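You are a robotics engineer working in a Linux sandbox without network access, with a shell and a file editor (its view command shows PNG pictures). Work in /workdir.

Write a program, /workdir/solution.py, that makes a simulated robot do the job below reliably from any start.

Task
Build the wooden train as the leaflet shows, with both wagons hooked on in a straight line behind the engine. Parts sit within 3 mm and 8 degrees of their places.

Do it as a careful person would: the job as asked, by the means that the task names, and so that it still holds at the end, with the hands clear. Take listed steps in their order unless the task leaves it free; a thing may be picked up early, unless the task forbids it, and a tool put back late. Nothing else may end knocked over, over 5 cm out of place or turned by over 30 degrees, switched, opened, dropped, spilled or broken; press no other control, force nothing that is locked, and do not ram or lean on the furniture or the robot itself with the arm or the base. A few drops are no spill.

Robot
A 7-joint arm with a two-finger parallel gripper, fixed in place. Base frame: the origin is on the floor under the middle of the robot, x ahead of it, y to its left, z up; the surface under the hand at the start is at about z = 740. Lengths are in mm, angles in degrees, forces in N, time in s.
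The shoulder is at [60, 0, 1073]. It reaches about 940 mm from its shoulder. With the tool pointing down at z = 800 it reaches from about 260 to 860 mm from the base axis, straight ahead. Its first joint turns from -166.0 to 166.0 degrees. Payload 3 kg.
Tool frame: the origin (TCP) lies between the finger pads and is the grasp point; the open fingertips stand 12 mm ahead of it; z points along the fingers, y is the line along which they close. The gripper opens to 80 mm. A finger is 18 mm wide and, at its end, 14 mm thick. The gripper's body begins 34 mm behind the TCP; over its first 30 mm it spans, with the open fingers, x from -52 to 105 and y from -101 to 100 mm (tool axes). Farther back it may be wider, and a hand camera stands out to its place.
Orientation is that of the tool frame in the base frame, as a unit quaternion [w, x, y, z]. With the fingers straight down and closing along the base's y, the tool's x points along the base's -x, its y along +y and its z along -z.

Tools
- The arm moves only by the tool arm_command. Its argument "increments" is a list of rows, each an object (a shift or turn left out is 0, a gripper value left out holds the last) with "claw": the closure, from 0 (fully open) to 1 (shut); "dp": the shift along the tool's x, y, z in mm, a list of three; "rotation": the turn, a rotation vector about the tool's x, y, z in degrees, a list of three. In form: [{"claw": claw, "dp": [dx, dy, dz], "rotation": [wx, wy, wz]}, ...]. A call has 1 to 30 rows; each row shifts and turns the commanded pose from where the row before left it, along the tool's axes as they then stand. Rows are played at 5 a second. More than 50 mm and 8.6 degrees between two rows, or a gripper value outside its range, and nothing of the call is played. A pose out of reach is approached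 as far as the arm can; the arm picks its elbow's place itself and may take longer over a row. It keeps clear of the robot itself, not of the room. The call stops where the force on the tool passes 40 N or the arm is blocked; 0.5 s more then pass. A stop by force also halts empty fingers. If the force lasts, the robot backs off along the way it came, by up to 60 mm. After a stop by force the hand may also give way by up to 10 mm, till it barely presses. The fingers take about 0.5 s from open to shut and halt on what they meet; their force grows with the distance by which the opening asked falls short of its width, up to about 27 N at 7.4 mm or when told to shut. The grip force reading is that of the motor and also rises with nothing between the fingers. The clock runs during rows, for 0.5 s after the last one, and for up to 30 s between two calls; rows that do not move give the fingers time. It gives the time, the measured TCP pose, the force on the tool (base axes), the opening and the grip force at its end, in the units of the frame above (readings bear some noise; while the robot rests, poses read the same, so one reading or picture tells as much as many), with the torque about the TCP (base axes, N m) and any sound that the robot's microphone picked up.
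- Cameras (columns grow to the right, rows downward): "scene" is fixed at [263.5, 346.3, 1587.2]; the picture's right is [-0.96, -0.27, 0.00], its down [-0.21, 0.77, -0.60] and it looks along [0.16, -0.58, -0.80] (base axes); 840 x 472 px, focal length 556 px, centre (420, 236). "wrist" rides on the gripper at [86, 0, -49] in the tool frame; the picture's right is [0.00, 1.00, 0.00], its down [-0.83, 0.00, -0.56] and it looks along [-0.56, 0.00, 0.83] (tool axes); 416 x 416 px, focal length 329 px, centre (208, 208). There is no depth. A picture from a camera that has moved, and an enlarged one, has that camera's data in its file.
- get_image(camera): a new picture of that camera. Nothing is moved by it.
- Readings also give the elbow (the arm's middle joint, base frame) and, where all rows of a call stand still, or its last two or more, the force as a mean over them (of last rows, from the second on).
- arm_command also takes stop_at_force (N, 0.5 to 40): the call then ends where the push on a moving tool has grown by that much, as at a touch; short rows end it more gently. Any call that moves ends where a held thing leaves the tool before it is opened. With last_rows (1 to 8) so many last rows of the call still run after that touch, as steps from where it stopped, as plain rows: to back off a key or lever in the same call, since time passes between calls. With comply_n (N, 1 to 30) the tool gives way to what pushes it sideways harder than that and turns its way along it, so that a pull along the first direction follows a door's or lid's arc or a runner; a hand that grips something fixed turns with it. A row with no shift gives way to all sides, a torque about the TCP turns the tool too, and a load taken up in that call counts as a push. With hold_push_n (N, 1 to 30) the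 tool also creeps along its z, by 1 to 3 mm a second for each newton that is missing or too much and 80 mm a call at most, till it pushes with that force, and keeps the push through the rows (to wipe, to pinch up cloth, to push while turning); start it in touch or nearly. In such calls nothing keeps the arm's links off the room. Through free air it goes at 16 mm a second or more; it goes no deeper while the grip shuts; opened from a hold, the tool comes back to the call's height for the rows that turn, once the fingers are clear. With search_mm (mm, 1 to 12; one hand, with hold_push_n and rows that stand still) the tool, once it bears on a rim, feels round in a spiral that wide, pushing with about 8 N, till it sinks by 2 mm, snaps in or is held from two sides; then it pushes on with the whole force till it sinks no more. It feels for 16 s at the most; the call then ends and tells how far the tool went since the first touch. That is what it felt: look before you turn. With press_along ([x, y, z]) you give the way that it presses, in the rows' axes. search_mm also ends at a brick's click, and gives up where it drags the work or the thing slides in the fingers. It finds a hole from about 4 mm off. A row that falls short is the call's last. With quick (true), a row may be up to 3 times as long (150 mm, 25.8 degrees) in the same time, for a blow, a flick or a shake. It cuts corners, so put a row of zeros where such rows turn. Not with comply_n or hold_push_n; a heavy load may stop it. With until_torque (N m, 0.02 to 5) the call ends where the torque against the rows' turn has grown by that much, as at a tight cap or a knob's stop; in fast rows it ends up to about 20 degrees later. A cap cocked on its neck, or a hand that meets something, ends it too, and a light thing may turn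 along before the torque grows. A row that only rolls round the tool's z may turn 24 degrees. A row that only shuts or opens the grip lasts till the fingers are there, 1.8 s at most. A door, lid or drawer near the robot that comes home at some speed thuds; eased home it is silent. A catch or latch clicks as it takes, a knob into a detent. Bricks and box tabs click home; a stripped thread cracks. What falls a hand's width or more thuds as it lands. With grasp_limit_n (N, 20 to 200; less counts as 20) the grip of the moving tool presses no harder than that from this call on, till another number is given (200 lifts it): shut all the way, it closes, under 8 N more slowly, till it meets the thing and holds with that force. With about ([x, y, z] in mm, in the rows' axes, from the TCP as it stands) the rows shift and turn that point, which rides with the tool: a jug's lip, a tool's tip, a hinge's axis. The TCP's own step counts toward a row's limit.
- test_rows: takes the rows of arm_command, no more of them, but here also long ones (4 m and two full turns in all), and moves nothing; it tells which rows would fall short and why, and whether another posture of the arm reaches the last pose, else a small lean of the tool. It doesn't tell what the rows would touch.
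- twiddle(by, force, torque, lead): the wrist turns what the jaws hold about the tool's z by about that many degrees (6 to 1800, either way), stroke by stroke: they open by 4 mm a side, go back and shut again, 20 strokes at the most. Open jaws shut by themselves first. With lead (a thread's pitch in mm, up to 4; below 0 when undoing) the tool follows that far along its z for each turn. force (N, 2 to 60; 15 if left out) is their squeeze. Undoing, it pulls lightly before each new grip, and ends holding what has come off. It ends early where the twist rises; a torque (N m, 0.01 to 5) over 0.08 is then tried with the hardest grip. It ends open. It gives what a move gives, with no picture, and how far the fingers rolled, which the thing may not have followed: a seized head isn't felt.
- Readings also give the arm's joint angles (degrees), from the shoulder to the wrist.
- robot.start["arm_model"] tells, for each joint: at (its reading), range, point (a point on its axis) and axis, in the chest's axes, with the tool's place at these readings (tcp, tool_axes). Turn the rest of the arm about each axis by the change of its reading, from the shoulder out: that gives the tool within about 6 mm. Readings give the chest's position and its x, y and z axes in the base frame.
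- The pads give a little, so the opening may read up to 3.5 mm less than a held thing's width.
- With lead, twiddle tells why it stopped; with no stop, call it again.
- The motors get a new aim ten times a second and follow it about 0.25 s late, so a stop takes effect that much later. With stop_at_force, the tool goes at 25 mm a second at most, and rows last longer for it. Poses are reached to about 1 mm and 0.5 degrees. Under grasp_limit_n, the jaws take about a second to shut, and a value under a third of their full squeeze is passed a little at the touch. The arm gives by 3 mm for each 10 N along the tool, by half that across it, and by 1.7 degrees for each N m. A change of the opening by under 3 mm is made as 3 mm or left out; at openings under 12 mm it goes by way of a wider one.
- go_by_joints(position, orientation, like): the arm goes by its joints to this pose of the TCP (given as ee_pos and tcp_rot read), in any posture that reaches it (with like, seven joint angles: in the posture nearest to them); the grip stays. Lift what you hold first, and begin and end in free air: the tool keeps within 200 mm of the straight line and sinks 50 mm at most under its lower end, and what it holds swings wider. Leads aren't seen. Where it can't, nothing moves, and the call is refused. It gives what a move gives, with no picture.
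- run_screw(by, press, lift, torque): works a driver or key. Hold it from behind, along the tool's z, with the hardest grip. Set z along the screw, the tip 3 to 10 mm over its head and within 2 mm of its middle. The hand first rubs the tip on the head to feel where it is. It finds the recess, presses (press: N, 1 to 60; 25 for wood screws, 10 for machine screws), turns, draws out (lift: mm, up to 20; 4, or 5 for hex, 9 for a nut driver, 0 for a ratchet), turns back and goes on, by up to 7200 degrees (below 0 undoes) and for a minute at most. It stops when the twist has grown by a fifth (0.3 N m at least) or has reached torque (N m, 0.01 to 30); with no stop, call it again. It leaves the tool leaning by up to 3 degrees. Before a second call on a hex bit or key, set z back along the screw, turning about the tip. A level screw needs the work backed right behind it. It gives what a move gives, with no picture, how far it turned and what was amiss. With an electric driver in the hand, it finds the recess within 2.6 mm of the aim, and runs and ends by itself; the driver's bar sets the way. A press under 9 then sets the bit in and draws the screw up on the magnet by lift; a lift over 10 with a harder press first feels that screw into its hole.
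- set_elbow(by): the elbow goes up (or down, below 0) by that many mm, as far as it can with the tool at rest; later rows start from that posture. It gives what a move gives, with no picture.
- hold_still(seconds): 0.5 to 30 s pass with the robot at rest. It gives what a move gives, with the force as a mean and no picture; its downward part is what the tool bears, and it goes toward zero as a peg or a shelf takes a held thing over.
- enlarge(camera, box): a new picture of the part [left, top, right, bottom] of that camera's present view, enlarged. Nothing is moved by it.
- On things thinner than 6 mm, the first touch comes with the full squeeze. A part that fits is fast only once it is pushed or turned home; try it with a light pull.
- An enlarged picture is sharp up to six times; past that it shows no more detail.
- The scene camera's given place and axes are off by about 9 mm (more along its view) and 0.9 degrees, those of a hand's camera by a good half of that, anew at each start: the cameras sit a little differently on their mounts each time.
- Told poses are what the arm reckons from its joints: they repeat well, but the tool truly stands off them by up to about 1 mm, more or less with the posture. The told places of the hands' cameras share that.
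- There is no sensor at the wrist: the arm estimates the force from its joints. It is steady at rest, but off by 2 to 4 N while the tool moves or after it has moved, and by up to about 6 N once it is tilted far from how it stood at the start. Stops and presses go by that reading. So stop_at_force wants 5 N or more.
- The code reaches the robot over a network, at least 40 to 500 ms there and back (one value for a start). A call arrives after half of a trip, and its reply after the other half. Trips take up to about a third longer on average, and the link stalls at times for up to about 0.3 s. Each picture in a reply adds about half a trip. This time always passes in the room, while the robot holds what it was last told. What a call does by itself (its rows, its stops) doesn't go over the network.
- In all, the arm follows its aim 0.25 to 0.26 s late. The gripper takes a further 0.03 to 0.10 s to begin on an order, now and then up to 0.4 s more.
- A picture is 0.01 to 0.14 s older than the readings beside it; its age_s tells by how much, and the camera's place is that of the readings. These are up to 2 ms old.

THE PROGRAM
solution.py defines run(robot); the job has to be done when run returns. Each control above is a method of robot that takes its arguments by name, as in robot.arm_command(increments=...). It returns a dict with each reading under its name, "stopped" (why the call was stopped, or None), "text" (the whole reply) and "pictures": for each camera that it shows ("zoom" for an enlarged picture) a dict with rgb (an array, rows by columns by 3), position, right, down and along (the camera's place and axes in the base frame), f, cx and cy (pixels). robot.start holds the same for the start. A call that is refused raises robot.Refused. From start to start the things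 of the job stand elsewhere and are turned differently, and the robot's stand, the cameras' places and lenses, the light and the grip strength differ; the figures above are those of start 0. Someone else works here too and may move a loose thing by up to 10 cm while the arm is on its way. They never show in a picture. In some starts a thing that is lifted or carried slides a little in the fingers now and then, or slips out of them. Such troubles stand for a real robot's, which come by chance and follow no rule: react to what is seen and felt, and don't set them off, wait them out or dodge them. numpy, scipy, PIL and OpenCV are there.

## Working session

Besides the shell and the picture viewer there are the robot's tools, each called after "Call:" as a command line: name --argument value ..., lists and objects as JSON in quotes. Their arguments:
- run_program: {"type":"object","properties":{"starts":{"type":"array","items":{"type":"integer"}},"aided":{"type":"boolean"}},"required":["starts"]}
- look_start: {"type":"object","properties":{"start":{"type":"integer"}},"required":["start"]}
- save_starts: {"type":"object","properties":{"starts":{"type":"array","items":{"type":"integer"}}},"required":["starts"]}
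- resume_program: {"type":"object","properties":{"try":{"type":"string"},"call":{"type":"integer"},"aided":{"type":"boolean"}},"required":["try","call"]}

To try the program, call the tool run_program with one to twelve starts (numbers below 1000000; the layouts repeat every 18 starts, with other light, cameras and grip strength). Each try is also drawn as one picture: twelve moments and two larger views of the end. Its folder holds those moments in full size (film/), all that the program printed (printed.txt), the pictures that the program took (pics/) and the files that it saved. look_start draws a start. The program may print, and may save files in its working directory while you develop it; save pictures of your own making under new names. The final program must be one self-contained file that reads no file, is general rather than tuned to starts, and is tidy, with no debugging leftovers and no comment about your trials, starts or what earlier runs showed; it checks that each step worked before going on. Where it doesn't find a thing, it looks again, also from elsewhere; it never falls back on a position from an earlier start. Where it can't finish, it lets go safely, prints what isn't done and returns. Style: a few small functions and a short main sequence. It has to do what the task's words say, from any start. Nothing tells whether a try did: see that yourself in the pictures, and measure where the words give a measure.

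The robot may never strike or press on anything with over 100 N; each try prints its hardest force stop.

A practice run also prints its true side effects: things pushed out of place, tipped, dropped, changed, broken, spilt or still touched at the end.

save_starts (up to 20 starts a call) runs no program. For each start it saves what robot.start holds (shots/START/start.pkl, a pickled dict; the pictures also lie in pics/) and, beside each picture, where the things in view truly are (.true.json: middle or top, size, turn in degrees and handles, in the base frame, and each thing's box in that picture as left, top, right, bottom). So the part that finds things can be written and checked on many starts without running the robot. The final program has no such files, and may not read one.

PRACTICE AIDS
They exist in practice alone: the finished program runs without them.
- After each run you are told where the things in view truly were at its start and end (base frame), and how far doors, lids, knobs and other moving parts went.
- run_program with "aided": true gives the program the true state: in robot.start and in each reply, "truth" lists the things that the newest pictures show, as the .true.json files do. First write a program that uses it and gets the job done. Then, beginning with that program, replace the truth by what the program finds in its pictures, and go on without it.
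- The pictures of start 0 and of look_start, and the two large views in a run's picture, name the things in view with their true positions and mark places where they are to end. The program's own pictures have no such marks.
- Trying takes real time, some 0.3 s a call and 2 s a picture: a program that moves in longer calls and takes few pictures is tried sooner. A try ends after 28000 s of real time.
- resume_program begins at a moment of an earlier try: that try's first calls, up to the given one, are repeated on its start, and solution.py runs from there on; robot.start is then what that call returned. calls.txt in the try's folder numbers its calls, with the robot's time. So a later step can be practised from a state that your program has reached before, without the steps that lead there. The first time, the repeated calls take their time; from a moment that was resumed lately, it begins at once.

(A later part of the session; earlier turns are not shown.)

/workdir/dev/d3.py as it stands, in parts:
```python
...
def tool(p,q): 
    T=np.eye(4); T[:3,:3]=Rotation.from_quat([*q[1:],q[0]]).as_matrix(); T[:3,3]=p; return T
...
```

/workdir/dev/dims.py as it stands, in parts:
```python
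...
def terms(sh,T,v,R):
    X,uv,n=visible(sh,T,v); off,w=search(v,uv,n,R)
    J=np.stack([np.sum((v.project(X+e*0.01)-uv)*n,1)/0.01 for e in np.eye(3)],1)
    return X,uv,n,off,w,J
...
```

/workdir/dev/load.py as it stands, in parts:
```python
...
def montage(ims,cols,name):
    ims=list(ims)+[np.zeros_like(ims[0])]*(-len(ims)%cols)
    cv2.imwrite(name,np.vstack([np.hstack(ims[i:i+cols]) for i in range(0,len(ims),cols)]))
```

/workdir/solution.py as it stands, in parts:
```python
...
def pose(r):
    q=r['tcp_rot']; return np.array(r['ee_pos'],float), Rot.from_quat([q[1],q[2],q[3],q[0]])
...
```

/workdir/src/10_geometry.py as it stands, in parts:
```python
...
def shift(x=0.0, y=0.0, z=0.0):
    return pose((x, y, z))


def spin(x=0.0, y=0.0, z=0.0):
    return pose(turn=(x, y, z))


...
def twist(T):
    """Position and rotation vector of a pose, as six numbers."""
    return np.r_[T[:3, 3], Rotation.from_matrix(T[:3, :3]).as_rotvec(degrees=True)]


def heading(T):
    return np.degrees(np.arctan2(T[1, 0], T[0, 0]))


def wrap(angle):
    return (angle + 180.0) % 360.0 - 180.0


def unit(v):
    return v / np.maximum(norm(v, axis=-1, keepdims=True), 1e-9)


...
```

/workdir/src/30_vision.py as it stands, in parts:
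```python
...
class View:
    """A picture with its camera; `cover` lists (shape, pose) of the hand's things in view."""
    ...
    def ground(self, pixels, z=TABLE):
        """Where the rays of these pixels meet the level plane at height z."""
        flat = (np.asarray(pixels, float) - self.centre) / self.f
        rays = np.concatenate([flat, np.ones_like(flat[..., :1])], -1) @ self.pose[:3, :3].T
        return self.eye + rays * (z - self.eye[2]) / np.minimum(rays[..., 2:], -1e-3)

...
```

View /workdir/dev/scenes0.png

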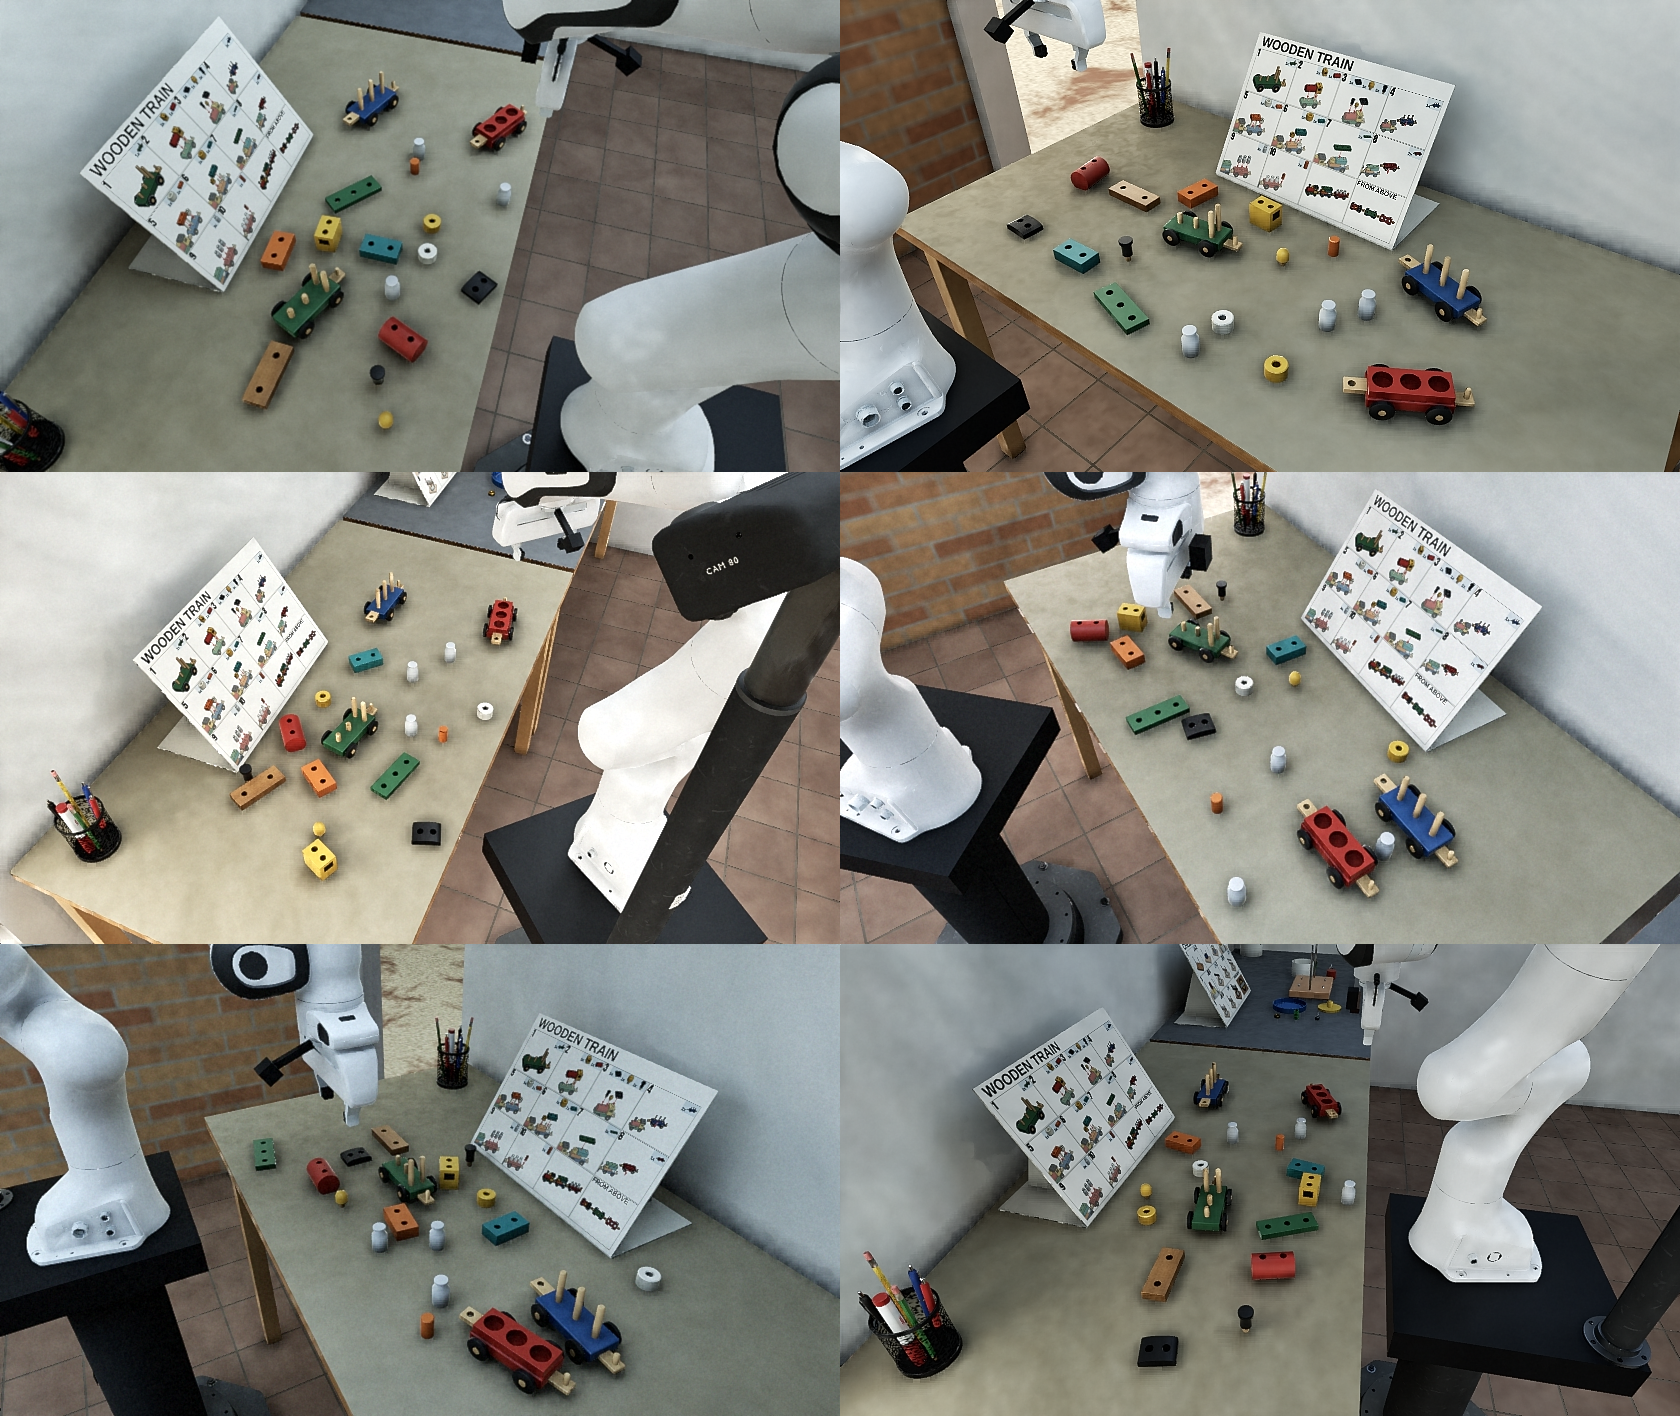

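```bash
cd /workdir; python3 -c "
exec(open('dev/load.py').read())
d=pickle.load(open('runs/005_start8/data.pkl','rb'))
ims=[np.asarray(e['pic']['rgb'])[...,::-1].copy() for e in d['log'] if e['tag']=='survey']
montage(ims,4,'dev/a.png')
print([e['tag'] for e in d['log']])
for t in d['truth']: print(t)
"
```

```text
['survey', 'survey', 'survey', 'survey', 'survey', 'survey', 'survey', 'survey', 'toy engine', 'toy engine', 'toy engine', 'toy engine', 'toy engine', 'toy engine', 'toy engine', 'toy engine', 'toy engine', 'toy engine', 'toy engine', 'toy engine', 'toy engine', 'toy engine', 'toy engine', 'toy engine', 'toy engine', 'toy engine', 'red boiler block', 'red boiler block', 'red boiler block', 'red boiler block', 'black chimney', 'black chimney', 'black chimney', 'black chimney', 'yellow steam dome', 'yellow steam dome', 'yellow steam dome', 'yellow steam dome', 'yellow cab block', 'yellow cab block', 'yellow cab block', 'yellow cab block', 'black cab roof', 'black cab roof', 'black cab roof', 'black cab roof', 'goods wagon', 'goods wagon', 'goods wagon', 'goods wagon', 'goods wagon', 'goods wagon', 'goods wagon', 'goods wagon', 'goods wagon', 'goods wagon', 'goods wagon', 'goods wagon', 'goods wagon', 'goods wagon', 'goods wagon', 'goods wagon', 'goods wagon', 'goods wagon', 'orange long block', 'orange long block', 'orange long block', 'orange long block', 'white round block', 'white round block', 'white round block', 'white round block', 'teal long block', 'teal long block', 'teal long block', 'teal long block', 'yellow round block', 'yellow round block', 'yellow round block', 'yellow round block', 'green plank', 'green plank', 'green plank', 'green plank', 'milk wagon', 'milk wagon', 'milk wagon', 'milk wagon', 'milk wagon', 'milk wagon', 'milk wagon', 'milk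 wagon', 'milk wagon', 'milk wagon', 'milk wagon', 'milk wagon', 'milk wagon', 'milk wagon', 'milk wagon', 'milk wagon', 'milk wagon', 'milk wagon', 'toy milk churn', 'toy milk churn', 'toy milk churn', 'toy milk churn', 'lamp', 'lamp', 'lamp', 'lamp']
{'name': 'toy engine', 'centre': [510.0, -129.0, 787.0], 'size': [145.0, 52.0, 71.0], 'yaw': -92.0, 'tilt': 0, 'foot_top_z': [752.0, 823.0]}
{'name': 'red boiler block', 'centre': [398.0, 8.0, 760.0], 'size': [70.0, 44.0, 40.0], 'yaw': -143.0, 'tilt': 0, 'foot_top_z': [740.0, 780.0]}
{'name': 'black chimney', 'centre': [598.0, 173.0, 762.0], 'size': [24.0, 24.0, 45.0], 'yaw': -175.0, 'tilt': 0, 'foot_top_z': [740.0, 785.0]}
{'name': 'yellow steam dome', 'centre': [477.0, 67.0, 757.0], 'size': [22.0, 22.0, 34.0], 'yaw': 82.0, 'tilt': 0, 'foot_top_z': [740.0, 774.0]}
{'name': 'yellow cab block', 'centre': [639.0, -99.0, 762.0], 'size': [36.0, 50.0, 44.0], 'yaw': 92.0, 'tilt': 0, 'foot_top_z': [740.0, 784.0]}
{'name': 'black cab roof', 'centre': [638.0, 47.0, 748.0], 'size': [42.0, 54.0, 15.0], 'yaw': 84.0, 'tilt': 0, 'foot_top_z': [740.0, 755.0]}
{'name': 'goods wagon', 'centre': [515.0, -529.0, 788.0], 'size': [175.0, 52.0, 73.0], 'yaw': -129.0, 'tilt': 0, 'foot_top_z': [752.0, 825.0]}
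{'name': 'orange long block', 'centre': [564.0, -265.0, 751.0], 'size': [72.0, 40.0, 22.0], 'yaw': -141.0, 'tilt': 0, 'foot_top_z': [740.0, 762.0]}
{'name': 'white round block', 'centre': [610.0, -175.0, 751.0], 'size': [34.0, 34.0, 22.0], 'yaw': 113.0, 'tilt': 0, 'foot_top_z': [740.0, 762.0]}
{'name': 'teal long block', 'centre': [291.0, -218.0, 751.0], 'size': [72.0, 40.0, 22.0], 'yaw': 32.0, 'tilt': 0, 'foot_top_z': [740.0, 762.0]}
{'name': 'yellow round block', 'centre': [513.0, -357.0, 751.0], 'size': [34.0, 34.0, 22.0], 'yaw': 35.0, 'tilt': 0, 'foot_top_z': [740.0, 762.0]}
{'name': 'green plank', 'centre': [368.0, -107.0, 746.0], 'size': [110.0, 40.0, 12.0], 'yaw': 135.0, 'tilt': 0, 'foot_top_z': [740.0, 752.0]}
{'name': 'milk wagon', 'centre': [356.0, -455.0, 767.0], 'size': [175.0, 52.0, 30.0], 'yaw': -73.0, 'tilt': 0, 'foot_top_z': [752.0, 782.0]}
{'name': 'toy milk churn', 'centre': [394.0, -236.0, 763.0], 'size': [26.0, 26.0, 47.0], 'yaw': -85.0, 'tilt': 0, 'foot_top_z': [740.0, 787.0]}
{'name': 'toy milk churn', 'centre': [268.0, -507.0, 763.0], 'size': [26.0, 26.0, 47.0], 'yaw': 61.0, 'tilt': 0, 'foot_top_z': [740.0, 787.0]}
{'name': 'toy milk churn', 'centre': [643.0, -354.0, 763.0], 'size': [26.0, 26.0, 47.0], 'yaw': 2.0, 'tilt': 0, 'foot_top_z': [740.0, 787.0]}
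{'name': 'lamp', 'centre': [317, -318, 757], 'size': [20, 20, 34], 'yaw': 0}
```

View /workdir/dev/a.png

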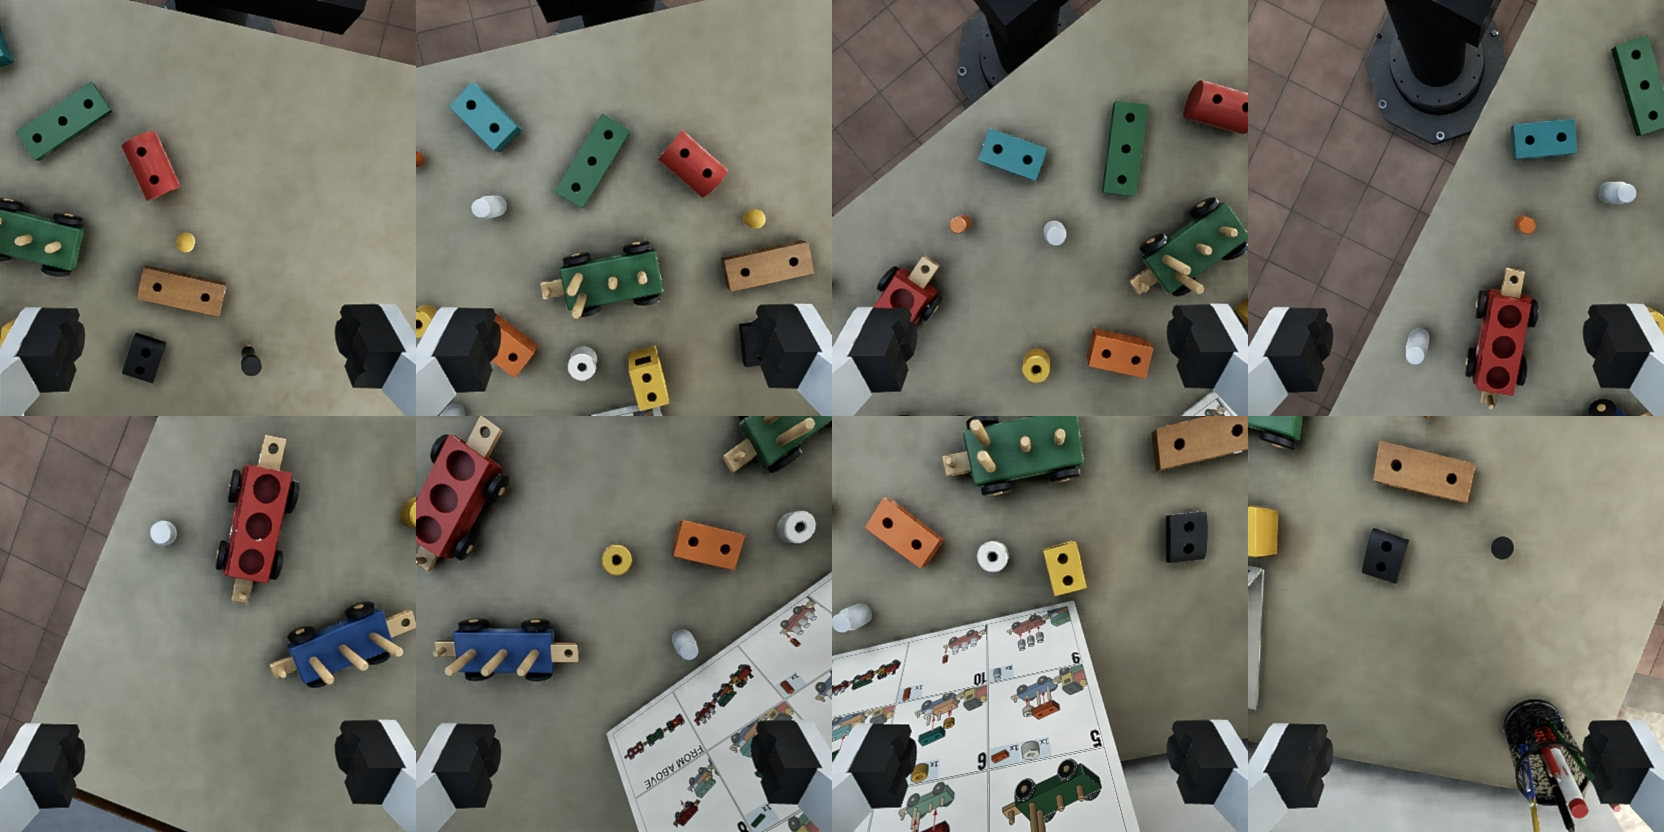

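```bash
cd /workdir; python3 -c "
import pickle
d=pickle.load(open('runs/005_start8/data.pkl','rb'))
e=d['log'][3]
print({k:v for k,v in e['pic'].items() if k!='rgb'}); print(e['r'])
print(d['start']['arm_model'])
"
cat > src/40_arm.py <<'EOF'


# ---------------------------------------------------------------- the arm

def polar(point):
    """Azimuth and distance of a point about the arm's first joint."""
    x, y = point[:2] - SHOULDER[:2]
    return np.degrees(np.arctan2(y, x)), np.hypot(x, y)


def hand_pose(azimuth, radius, z, roll=0.0, lean_out=0.0, lean_aside=0.0):
    """A tool pose in polar terms. At roll 0 the camera is on the side of the base."""
    return (shift(*SHOULDER[:2]) @ spin(z=azimuth) @ pose((radius, 0, z), (lean_aside, -lean_out, 0))
            @ spin(z=roll) @ spin(y=180))


def hand_terms(T):
    """The inverse of hand_pose."""
    azimuth, radius = polar(T[:3, 3])
    local = spin(z=-azimuth) @ T @ spin(y=180)
    axis = np.cross((0, 0, 1), local[:3, 2])
    lean = unit(axis) * np.degrees(np.arctan2(norm(axis), local[2, 2]))
    roll = wrap(heading(spin(*-lean) @ local) - 45) + 45
    return np.array([azimuth, radius, T[2, 3], roll, -lean[1], lean[0]])


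def posture(T):
    """Joint angles with the elbow on top, and the distance from shoulder to wrist."""
    x, y, z = T[:3, :3].T
    flange = T[:3, 3] - 207 * z - SHOULDER
    forearm, upper, lower = unit(flange), 326.6, 392.8
    for _ in range(5):
        link = -unit(forearm - (forearm @ z) * z)
        wrist = flange + 88 * link
        span = norm(wrist)
        rise = np.arcsin(wrist[2] / span)
        beta, gamma = (np.arccos(np.clip((a * a + span ** 2 - b * b) / (2 * a * span), -1, 1))
                       for a, b in ((upper, lower), (lower, upper)))
        pitch = rise - gamma - np.radians(12.1)
        forearm = np.r_[np.cos(pitch) * unit(wrist[:2]), np.sin(pitch)]
    joints = np.degrees([np.arctan2(wrist[1], wrist[0]), -rise - beta, 0, beta + gamma, 0,
                         np.arccos(forearm @ z), -np.arctan2(link @ y, link @ x)])
    joints += (0, 75.4, 0, 26.7, 0, 0, 0)
    joints[6] = wrap(joints[6] + 45) - 45
    return joints, span


def strain(T):
    """0 for an easy pose, rising toward the arm's limits, infinite beyond them."""
    joints, span = posture(T)
    if span > 712 or joints[3] > 169 or joints[5] < 8 or not -195 < joints[6] < 105:
        return np.inf
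    return max(0, span - 685) + max(0, joints[3] - 160) + max(0, abs(joints[6] + 45) - 120) / 5


def paced(route, length, angle, speed):
    """Poses of route(0..1), one a row, with a soft start and end; speed is in mm a row."""
    rows = max(length / speed, angle / min(7.5, speed / 3), 1)
    ramp_rows = int(min(2, rows / 2))
    steps = np.r_[np.arange(1, ramp_rows + 1), np.full(int(np.ceil(rows)) - ramp_rows, ramp_rows + 1),
                  np.arange(ramp_rows, 0, -1)]
    return [route(s) for s in np.cumsum(steps) / steps.sum()]


def line(a, b, speed=40):
    step = twist(inv(a) @ b)
    return paced(lambda s: a @ pose(s * step[:3], s * step[3:]), norm(step[:3]), norm(step[3:]), speed)


def arc(a, b, speed=40):
    """Like line, but round the base, so that the wrist's roll stays within its range."""
    start, step = hand_terms(a), hand_terms(b) - hand_terms(a)
    length = norm([np.radians(step[0]) * max(start[1], start[1] + step[1]), step[1], step[2]])
    angle = norm([abs(step[0] + step[3]) + 0.3 * abs(step[0]), *step[4:]])
    return paced(lambda s: hand_pose(*(start + s * step)), length, 1.1 * angle, speed)


class Arm:
    """The robot's controls, in terms of tool poses."""

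    def __init__(self, robot):
        self.robot, self.opening = robot, 80.0
        self.read(robot.start)
        self.aim = self.tool

    def read(self, reply):
        w, x, y, z = reply['tcp_rot']
        self.tool = pose(reply['ee_pos'], Rotation.from_quat([x, y, z, w]).as_rotvec(degrees=True))
        self.reply, self.width = reply, reply['grip_width']
        if reply.get('stopped'):
            self.aim = self.tool
        return reply.get('stopped')

    def follow(self, poses, rest=0, **options):
        """Play the poses; returns why the arm stopped early, if it did."""
        steps = [twist(inv(a) @ b) for a, b in zip([self.aim] + poses, poses)]
        rows = [{'dp': s[:3].tolist(), 'rotation': s[3:].tolist()} for s in steps] + [{}] * rest
        self.aim = poses[-1]
        for chunk in np.array_split(rows, -(-len(rows) // 30)):
            stopped = self.read(self.robot.arm_command(increments=list(chunk), **options))
            if stopped:
                return stopped
        return None

    def move(self, T, speed=40, rest=0, **options):
        return self.follow(line(self.aim, T, speed), rest, **options)

    def jump(self, T):
        """Go to a pose in free air by the joints, ending with the elbow on top."""
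        x, y, z, w = Rotation.from_matrix(T[:3, :3]).as_quat().tolist()
        self.aim = T
        return self.read(self.robot.go_by_joints(position=T[:3, 3].tolist(), orientation=[w, x, y, z],
                                                 like=posture(T)[0].tolist()))

    def jaws(self, opening):
        self.opening = float(np.clip(opening, 0, 80))
        self.read(self.robot.arm_command(increments=[{'claw': 1 - self.opening / 80}]))

    def picture(self):
        return self.robot.get_image(camera='wrist')['pictures']['wrist']
EOF
cat > dev/t_survey.py <<'EOF'
import pickle
def run(robot):
    arm=Arm(robot); v=View(robot.start['pictures']['scene'],np.eye(4)); az=polar(v.ground(v.centre))[0]
    log=[]
    side=1 if polar(arm.tool[:3,3])[0]<az else -1
    for r,lean,s in ((400,-30,side),(610,-18,-side)):
        for a in (-50,-25,0,25,50):
            T=hand_pose(az+a*s,r,1060,0,lean)
            st=arm.jump(T); log.append(dict(pic=arm.picture(),tool=arm.tool,r={k:v for k,v in arm.reply.items() if k!='pictures'}))
            print(st,twist(inv(T)@arm.tool).round(1),arm.reply['joint angles'],posture(T)[0].round())
    pickle.dump(dict(log=log,start=robot.start),open('data.pkl','wb'))
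EOF
cat src/*.py dev/t_survey.py > solution.py
python3 -c "
exec(open('dev/load.py').read())
T=hand_pose(20,400,1060,130,-30,10); print(hand_terms(T)); print(hand_pose(0,400,1060,0,-30).round(2), posture(hand_pose(0,400,1060,0,-30)))
print(len(line(T,T@shift(300))),[round(norm(twist(inv(a)@b)[:3])) for a,b in zip(line(T,T@shift(300)),line(T,T@shift(300))[1:])])
"
```

```text
{'position': array([ 221. , -311.6, 1145.2]), 'right': array([ 8.882e-01,  4.594e-01, -7.000e-04]), 'down': array([ 0.4582, -0.8859,  0.0724]), 'along': array([ 0.0326, -0.0646, -0.9973]), 'f': 328.6, 'cx': 208.0, 'cy': 208.0, 'age_s': 0.088}
{'stopped': None, 'text': 't: 7.8\nee_pos: [243.4, -355.9, 1059.8]\ntcp_rot: [-0.221, 0.502, 0.825, 0.135]\nforce: [-0.9, -0.3, -0.2]\nft_torque: [0.13, -0.08, -0.07]\ngrip_width: 80.1\ngrip_force: 0.1\njoint angles: [-63.6, -5.6, 0.8, 124.3, 0.0, 91.3, -0.1]\nelbow: [83.9, -46.0, 1395.9]\nchest position: [-0.1, -0.0, 1073.0]\nchest axes: [[1.0, -0.0001, 0.0], [0.0001, 1.0, 0.0], [0.0, 0.0, 1.0]]', 't': 7.8, 'ee_pos': [243.4, -355.9, 1059.8], 'tcp_rot': [-0.221, 0.502, 0.825, 0.135], 'force': [-0.9, -0.3, -0.2], 'ft_torque': [0.13, -0.08, -0.07], 'grip_width': 80.1, 'grip_force': 0.1, 'joint angles': [-63.6, -5.6, 0.8, 124.3, 0.0, 91.3, -0.1], 'elbow': [83.9, -46.0, 1395.9], 'chest position': [-0.1, -0.0, 1073.0], 'chest axes': [[1.0, -0.0001, 0.0], [0.0001, 1.0, 0.0], [0.0, 0.0, 1.0]], 'truth': [{'name': 'toy engine', 'centre': [510.0, -129.0, 787.0], 'size': [145.0, 52.0, 71.0], 'yaw': -92.0, 'tilt': 0, 'foot_top_z': [752.0, 823.0]}, {'name': 'red boiler block', 'centre': [398.0, 8.0, 760.0], 'size': [70.0, 44.0, 40.0], 'yaw': -143.0, 'tilt': 0, 'foot_top_z': [740.0, 780.0]}, {'name': 'black chimney', 'centre': [598.0, 173.0, 762.0], 'size': [24.0, 24.0, 45.0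], 'yaw': -175.0, 'tilt': 0, 'foot_top_z': [740.0, 785.0]}, {'name': 'yellow steam dome', 'centre': [477.0, 67.0, 757.0], 'size': [22.0, 22.0, 34.0], 'yaw': 82.0, 'tilt': 0, 'foot_top_z': [740.0, 774.0]}, {'name': 'yellow cab block', 'centre': [639.0, -99.0, 762.0], 'size': [36.0, 50.0, 44.0], 'yaw': 92.0, 'tilt': 0, 'foot_top_z': [740.0, 784.0]}, {'name': 'black cab roof', 'centre': [638.0, 47.0, 748.0], 'size': [42.0, 54.0, 15.0], 'yaw': 84.0, 'tilt': 0, 'foot_top_z': [740.0, 755.0]}, {'name': 'goods wagon', 'centre': [515.0, -529.0, 788.0], 'size': [175.0, 52.0, 73.0], 'yaw': -129.0, 'tilt': 0, 'foot_top_z': [752.0, 825.0]}, {'name': 'orange long block', 'centre': [564.0, -265.0, 751.0], 'size': [72.0, 40.0, 22.0], 'yaw': -141.0, 'tilt': 0, 'foot_top_z': [740.0, 762.0]}, {'name': 'white round block', 'centre': [610.0, -175.0, 751.0], 'size': [34.0, 34.0, 22.0], 'yaw': 113.0, 'tilt': 0, 'foot_top_z': [740.0, 762.0]}, {'name': 'teal long block', 'centre': [291.0, -218.0, 751.0], 'size': [72.0, 40.0, 22.0], 'yaw': 32.0, 'tilt': 0, 'foot_top_z': [740.0, 762.0]}, {'name': 'yellow round block', 'centre': [513.0, -357.0, 751.0], 'size': [34.0, 34.0, 22.0], 'yaw': 35.0, 'tilt': 0, 'foot_top_z': [740.0, 762.0]}, {'name': 'green plank', 'centre': [368.0, -107.0, 746.0], 'size': [110.0, 40.0, 12.0], 'yaw': 135.0, 'tilt': 0, 'foot_top_z': [740.0, 752.0]}, {'name': 'milk wagon', 'centre': [356.0, -455.0, 767.0], 'size': [175.0, 52.0, 30.0], 'yaw': -73.0, 'tilt': 0, 'foot_top_z': [752.0, 782.0]}, {'name': 'toy milk churn', 'centre': [394.0, -236.0, 763.0], 'size': [26.0, 26.0, 47.0], 'yaw': -85.0, 'tilt': 0, 'foot_top_z': [740.0, 787.0]}, {'name': 'toy milk churn', 'centre': [268.0, -507.0, 763.0], 'size': [26.0, 26.0, 47.0], 'yaw': 61.0, 'tilt': 0, 'foot_top_z': [740.0, 787.0]}, {'name':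 'toy milk churn', 'centre': [643.0, -354.0, 763.0], 'size': [26.0, 26.0, 47.0], 'yaw': 2.0, 'tilt': 0, 'foot_top_z': [740.0, 787.0]}]}
{'at': [1.32, -17.08, 0.33, 143.04, 0.23, 54.07, 1.69], 'range': [[-164.0, 164.0], [-99.0, 99.0], [-164.0, 164.0], [6.0, 174.0], [-164.0, 164.0], [-33.0, 179.0], [-209.0, 119.0]], 'point': [[60.0, 0.0, 0.0], [60.0, 0.0, 0.0], [-32.8, -2.1, 302.1], [46.0, 0.1, 326.3], [405.2, 10.1, 167.6], [405.2, 10.1, 167.6], [493.1, 12.6, 60.6]], 'axis': [[0.0, 0.0, 1.0], [-0.023, 0.9997, 0.0], [-0.2937, -0.0068, 0.9559], [-0.0285, 0.9996, -0.0017], [0.8092, 0.0221, -0.5871], [-0.0261, 0.9997, 0.0016], [-0.0004, 0.0016, -1.0]], 'slides': [False, False, False, False, False, False, False], 'tcp': [493.1, 12.7, -39.4], 'tool_axes': [[-1.0, 0.0033, 0.0004], [0.0033, 1.0, 0.0016], [-0.0004, 0.0016, -1.0]]}
[  20.  400. 1060.  130.  -30.   10.]
[[-8.70e-01  0.00e+00 -5.00e-01  4.60e+02]
 [ 0.00e+00  1.00e+00  0.00e+00  0.00e+00]
 [ 5.00e-01  0.00e+00 -8.70e-01  1.06e+03]
 [ 0.00e+00  0.00e+00  0.00e+00  1.00e+00]] (array([  0.        ,  -5.63442942,   0.        , 124.35330509,
         0.        ,  91.28112433,   0.        ]), np.float64(476.2235429400857))
10 [25, 38, 37, 38, 38, 38, 38, 25, 13]
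```

Call:
run_program --starts '[0,1,2,3,4,5,6,7,9,10,11,12]'

```text
start 0: the program ran to its end; ended at 23 s after 20 calls; force stops 0; side effects: none; picture: runs/008_start0/film.png
truly, at the start (base frame, mm): toy engine middle [573.0, -70.0, 787.0], turned -110.0 degrees; red boiler block middle [402.0, -41.0, 760.0], turned 159.0 degrees; black chimney middle [418.0, 35.0, 762.0], turned 144.0 degrees; yellow steam dome middle [385.0, 94.0, 757.0], turned -82.0 degrees; yellow cab block middle [601.0, -205.0, 762.0], turned 5.0 degrees; black cab roof middle [304.0, -184.0, 748.0], turned -26.0 degrees; goods wagon middle [649.0, -582.0, 788.0], turned -110.0 degrees; orange long block middle [679.0, -149.0, 751.0], turned 95.0 degrees; white round block middle [413.0, -223.0, 751.0], turned -83.0 degrees; teal long block middle [498.0, -208.0, 751.0], turned -178.0 degrees; yellow round block middle [424.0, -294.0, 751.0], turned -146.0 degrees; green plank middle [598.0, -325.0, 746.0], turned 51.0 degrees; milk wagon middle [354.0, -591.0, 767.0], turned -118.0 degrees; toy milk churn middle [449.0, -128.0, 763.0], turned -109.0 degrees; toy milk churn middle [504.0, -470.0, 763.0], turned 18.0 degrees; toy milk churn middle [305.0, -398.0, 763.0], turned 162.0 degrees
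truly, at the end (base frame, mm): toy engine middle [573.0, -70.0, 787.0], turned -110.0 degrees; red boiler block middle [402.0, -41.0, 760.0], turned 159.0 degrees; black chimney middle [418.0, 35.0, 762.0], turned 144.0 degrees; yellow steam dome middle [385.0, 94.0, 757.0], turned -82.0 degrees; yellow cab block middle [601.0, -205.0, 762.0], turned 5.0 degrees; black cab roof middle [304.0, -184.0, 748.0], turned -26.0 degrees; goods wagon middle [649.0, -582.0, 788.0], turned -110.0 degrees; orange long block middle [679.0, -149.0, 751.0], turned 95.0 degrees; white round block middle [413.0, -223.0, 751.0], turned -83.0 degrees; teal long block middle [498.0, -208.0, 751.0], turned -178.0 degrees; yellow round block middle [424.0, -294.0, 751.0], turned -146.0 degrees; green plank middle [598.0, -325.0, 746.0], turned 51.0 degrees; milk wagon middle [354.0, -591.0, 767.0], turned -118.0 degrees; toy milk churn middle [449.0, -128.0, 763.0], turned -109.0 degrees; toy milk churn middle [504.0, -470.0, 763.0], turned 18.0 degrees; toy milk churn middle [305.0, -398.0, 763.0], turned 162.0 degrees
None [-0.7 -0.6 -0.2 -0.2 -0.   0.1] [-80.1, -5.6, -5.3, 124.3, -0.2, 91.2, 0.4] [-85.  -6.   0. 124.   0.  91.   0.]
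None [-0.2 -0.9 -0.1 -0.2  0.  -0.1] [-66.1, -5.6, 5.3, 124.4, 0.4, 91.2, -0.6] [-60.  -6.   0. 124.   0.  91.   0.]
None [ 0.5 -0.6  0.3 -0.1 -0.2  0.1] [-41.0, -5.9, 5.3, 124.6, 0.4, 91.1, -0.5] [-35.  -6.   0. 124.   0.  91.   0.]
None [ 0.3 -0.1  0.5  0.1  0.2  0.1] [-11.8, -5.6, 1.3, 124.4, 0.0, 91.4, 0.1] [-10.  -6.   0. 124.   0.  91.   0.]
None [-0.5 -0.9  0.2 -0.   0.2  0.1] [13.2, -5.5, 1.1, 124.3, 0.1, 91.3, -0.1] [ 15.  -6.   0. 124.   0.  91.   0.]
None [ 0.3 -0.2  0.2 -0.2  0.1  0.1] [13.2, 23.1, 1.6, 85.9, -0.4, 89.0, 0.3] [15. 23.  0. 86.  0. 89.  0.]
None [-0.3 -1.6 -0.4 -0.1  0.   0.2] [-10.5, 23.3, -0.2, 85.7, 0.1, 89.1, 0.1] [-10.  23.   0.  86.   0.  89.   0.]
None [ 0.3  1.1  0.2  0.1 -0.   0. ] [-34.1, 23.2, -1.6, 85.9, 0.5, 89.0, -0.3] [-35.  23.   0.  86.   0.  89.   0.]
None [ 0.4  0.1  0.6 -0.4 -0.  -0. ] [-59.3, 23.1, -1.5, 85.9, 0.9, 89.0, -0.5] [-60.  23.   0.  86.   0.  89.   0.]
None [0.1 1.3 0.3 0.2 0.2 0.1] [-83.9, 23.2, -1.7, 85.8, 0.5, 89.1, -0.2] [-85.  23.   0.  86.   0.  89.   0.]

start 1: the program ran to its end; ended at 21 s after 20 calls; force stops 0; side effects: none; picture: runs/008_start1/film.png
truly, at the start (base frame, mm): toy engine middle [564.0, -131.0, 787.0], turned -80.0 degrees; red boiler block middle [586.0, 196.0, 760.0], turned -171.0 degrees; black chimney middle [445.0, -56.0, 762.0], turned 53.0 degrees; yellow steam dome middle [596.0, -280.0, 757.0], turned 13.0 degrees; yellow cab block middle [678.0, -184.0, 762.0], turned 176.0 degrees; black cab roof middle [396.0, 166.0, 748.0], turned 176.0 degrees; goods wagon middle [677.0, -534.0, 788.0], turned -110.0 degrees; orange long block middle [669.0, -24.0, 751.0], turned -9.0 degrees; white round block middle [415.0, -293.0, 751.0], turned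 -163.0 degrees; teal long block middle [391.0, 15.0, 751.0], turned -89.0 degrees; yellow round block middle [387.0, -413.0, 751.0], turned 122.0 degrees; green plank middle [348.0, -139.0, 746.0], turned -106.0 degrees; milk wagon middle [453.0, -585.0, 767.0], turned -59.0 degrees; toy milk churn middle [512.0, -421.0, 763.0], turned -13.0 degrees; toy milk churn middle [347.0, -288.0, 763.0], turned 157.0 degrees; toy milk churn middle [569.0, -458.0, 763.0], turned 34.0 degrees
truly, at the end (base frame, mm): toy engine middle [564.0, -131.0, 787.0], turned -80.0 degrees; red boiler block middle [586.0, 196.0, 760.0], turned -171.0 degrees; black chimney middle [445.0, -56.0, 762.0], turned 53.0 degrees; yellow steam dome middle [596.0, -280.0, 757.0], turned 13.0 degrees; yellow cab block middle [678.0, -184.0, 762.0], turned 176.0 degrees; black cab roof middle [396.0, 166.0, 748.0], turned 176.0 degrees; goods wagon middle [677.0, -534.0, 788.0], turned -110.0 degrees; orange long block middle [669.0, -24.0, 751.0], turned -9.0 degrees; white round block middle [415.0, -293.0, 751.0], turned -163.0 degrees; teal long block middle [391.0, 15.0, 751.0], turned -89.0 degrees; yellow round block middle [387.0, -413.0, 751.0], turned 122.0 degrees; green plank middle [348.0, -139.0, 746.0], turned -106.0 degrees; milk wagon middle [453.0, -585.0, 767.0], turned -59.0 degrees; toy milk churn middle [512.0, -421.0, 763.0], turned -13.0 degrees; toy milk churn middle [347.0, -288.0, 763.0], turned 157.0 degrees; toy milk churn middle [569.0, -458.0, 763.0], turned 34.0 degrees
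None [-0.4 -0.1  0.4 -0.1  0.2 -0.3] [29.2, -5.5, 2.5, 124.3, 0.2, 91.4, -0.4] [ 32.  -6.   0. 124.   0.  91.   0.]
None [ 0.6  0.5 -0.2 -0.1  0.1 -0.1] [6.6, -5.7, 0.1, 124.4, 0.1, 91.3, -0.2] [  7.  -6.   0. 124.   0.  91.   0.]
None [ 1.  -0.2  0.4 -0.2 -0.2  0. ] [-14.8, -6.0, -3.4, 124.7, -0.1, 91.1, 0.3] [-18.  -6.   0. 124.   0.  91.   0.]
None [ 0.3 -0.1  0.3 -0.1  0.1 -0.1] [-40.7, -5.7, -2.5, 124.4, -0.1, 91.3, 0.1] [-43.  -6.   0. 124.   0.  91.   0.]
None [ 1.3 -0.1  0.4 -0.1  0.   0.1] [-66.6, -5.9, -1.6, 124.6, -0.1, 91.3, 0.2] [-68.  -6.   0. 124.   0.  91.   0.]
None [ 0.3  0.5  0.4  0.2  0.2 -0.1] [-67.9, 23.2, -0.2, 85.7, -0.2, 89.2, 0.0] [-68.  23.   0.  86.   0.  89.   0.]
None [ 0.5 -0.6 -0.1 -0.1  0.1 -0.1] [-42.7, 23.2, -0.8, 85.8, 0.3, 89.1, -0.4] [-43.  23.   0.  86.   0.  89.   0.]
None [-0.   0.2 -0.   0.   0.2 -0.1] [-18.1, 23.3, -0.2, 85.6, 0.1, 89.2, -0.1] [-18.  23.   0.  86.   0.  89.   0.]
None [ 0.9  0.1  0.2 -0.1 -0.   0.2] [6.3, 23.0, 0.5, 86.1, -0.1, 89.0, 0.4] [ 7. 23.  0. 86.  0. 89.  0.]
None [-0.4 -0.5  0.1 -0.   0.1  0.2] [30.7, 23.4, 1.2, 85.6, -0.4, 89.2, 0.4] [32. 23.  0. 86.  0. 89.  0.]

start 2: the program ran to its end; ended at 20 s after 20 calls; force stops 0; side effects: none; picture: runs/008_start2/film.png
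truly, at the start (base frame, mm): toy engine middle [491.0, 361.0, 787.0], turned -55.0 degrees; red boiler block middle [527.0, 486.0, 760.0], turned 176.0 degrees; black chimney middle [450.0, 596.0, 762.0], turned 71.0 degrees; yellow steam dome middle [279.0, 499.0, 757.0], turned -46.0 degrees; yellow cab block middle [215.0, 516.0, 762.0], turned 112.0 degrees; black cab roof middle [201.0, 317.0, 748.0], turned -25.0 degrees; goods wagon middle [866.0, 153.0, 788.0], turned -47.0 degrees; orange long block middle [398.0, 466.0, 751.0], turned 12.0 degrees; white round block middle [434.0, 81.0, 751.0], turned 116.0 degrees; teal long block middle [687.0, 268.0, 751.0], turned 91.0 degrees; yellow round block middle [604.0, 396.0, 751.0], turned -110.0 degrees; green plank middle [350.0, 322.0, 746.0], turned 121.0 degrees; milk wagon middle [684.0, -83.0, 767.0], turned -35.0 degrees; toy milk churn middle [448.0, 249.0, 763.0], turned 178.0 degrees; toy milk churn middle [597.0, 186.0, 763.0], turned -153.0 degrees; toy milk churn middle [624.0, 80.0, 763.0], turned 65.0 degrees
truly, at the end (base frame, mm): toy engine middle [491.0, 361.0, 787.0], turned -55.0 degrees; red boiler block middle [527.0, 486.0, 760.0], turned 176.0 degrees; black chimney middle [450.0, 596.0, 762.0], turned 71.0 degrees; yellow steam dome middle [279.0, 499.0, 757.0], turned -46.0 degrees; yellow cab block middle [215.0, 516.0, 762.0], turned 112.0 degrees; black cab roof middle [201.0, 317.0, 748.0], turned -25.0 degrees; goods wagon middle [866.0, 153.0, 788.0], turned -47.0 degrees; orange long block middle [398.0, 466.0, 751.0], turned 12.0 degrees; white round block middle [434.0, 81.0, 751.0], turned 116.0 degrees; teal long block middle [687.0, 268.0, 751.0], turned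 91.0 degrees; yellow round block middle [604.0, 396.0, 751.0], turned -110.0 degrees; green plank middle [350.0, 322.0, 746.0], turned 121.0 degrees; milk wagon middle [684.0, -83.0, 767.0], turned -35.0 degrees; toy milk churn middle [448.0, 249.0, 763.0], turned 178.0 degrees; toy milk churn middle [597.0, 186.0, 763.0], turned -153.0 degrees; toy milk churn middle [624.0, 80.0, 763.0], turned 65.0 degrees
None [-0.  -0.1 -0.1 -0.3 -0.1  0.2] [-25.0, -5.7, -1.2, 124.4, 0.1, 91.2, 0.1] [-26.  -6.   0. 124.   0.  91.   0.]
None [-0.   0.4 -0.1  0.2 -0.1 -0.1] [-1.4, -5.7, 0.4, 124.5, -0.1, 91.1, 0.0] [ -1.  -6.   0. 124.   0.  91.   0.]
None [-0.1 -1.1 -0.2  0.1 -0.1  0.3] [23.4, -5.7, 0.4, 124.4, -0.2, 91.2, 0.2] [ 24.  -6.   0. 124.   0.  91.   0.]
None [ 0.2  0.1  0.2  0.   0.3 -0.2] [49.1, -5.5, -0.1, 124.3, 0.0, 91.6, -0.1] [ 49.  -6.   0. 124.   0.  91.   0.]
None [ 0.6 -0.  -0.1  0.1  0.2 -0.1] [70.5, -5.7, 3.3, 124.4, 0.2, 91.4, -0.3] [ 74.  -6.   0. 124.   0.  91.   0.]
None [ 0.4 -0.3  0.3  0.1  0.2 -0. ] [72.0, 23.3, 2.3, 85.6, -0.9, 89.4, 0.5] [74. 23.  0. 86.  0. 89.  0.]
None [-0.  -2.2 -0.2 -0.4  0.  -0.1] [48.1, 23.2, 0.7, 85.7, 0.0, 89.1, -0.2] [49. 23.  0. 86.  0. 89.  0.]
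None [-0.3  1.7  0.3  0.   0.1 -0. ] [24.0, 23.3, 0.1, 85.7, 0.0, 89.1, 0.2] [24. 23.  0. 86.  0. 89.  0.]
None [ 0.2  0.3 -0.3 -0.3  0.2  0.3] [-1.0, 23.4, -0.2, 85.5, 0.3, 89.4, 0.2] [-1. 23.  0. 86.  0. 89.  0.]
None [ 0.6 -0.1  0.1 -0.   0.2 -0.2] [-25.2, 23.2, -1.1, 85.7, 0.4, 89.3, -0.4] [-26.  23.   0.  86.   0.  89.   0.]

start 3: the program ran to its end; ended at 22 s after 20 calls; force stops 0; side effects: none; picture: runs/008_start3/film.png
truly, at the start (base frame, mm): toy engine middle [397.0, 438.0, 787.0], turned -17.0 degrees; red boiler block middle [153.0, 422.0, 760.0], turned 15.0 degrees; black chimney middle [388.0, 607.0, 762.0], turned -46.0 degrees; yellow steam dome middle [594.0, 370.0, 757.0], turned 42.0 degrees; yellow cab block middle [226.0, 477.0, 762.0], turned -90.0 degrees; black cab roof middle [442.0, 226.0, 748.0], turned -58.0 degrees; goods wagon middle [827.0, 102.0, 788.0], turned -47.0 degrees; orange long block middle [249.0, 382.0, 751.0], turned 138.0 degrees; white round block middle [501.0, 338.0, 751.0], turned 44.0 degrees; teal long block middle [562.0, 458.0, 751.0], turned 41.0 degrees; yellow round block middle [797.0, 239.0, 751.0], turned -143.0 degrees; green plank middle [362.0, 238.0, 746.0], turned 44.0 degrees; milk wagon middle [714.0, 29.0, 767.0], turned -45.0 degrees; toy milk churn middle [585.0, -73.0, 763.0], turned -50.0 degrees; toy milk churn middle [784.0, 42.0, 763.0], turned 11.0 degrees; toy milk churn middle [599.0, 169.0, 763.0], turned 147.0 degrees
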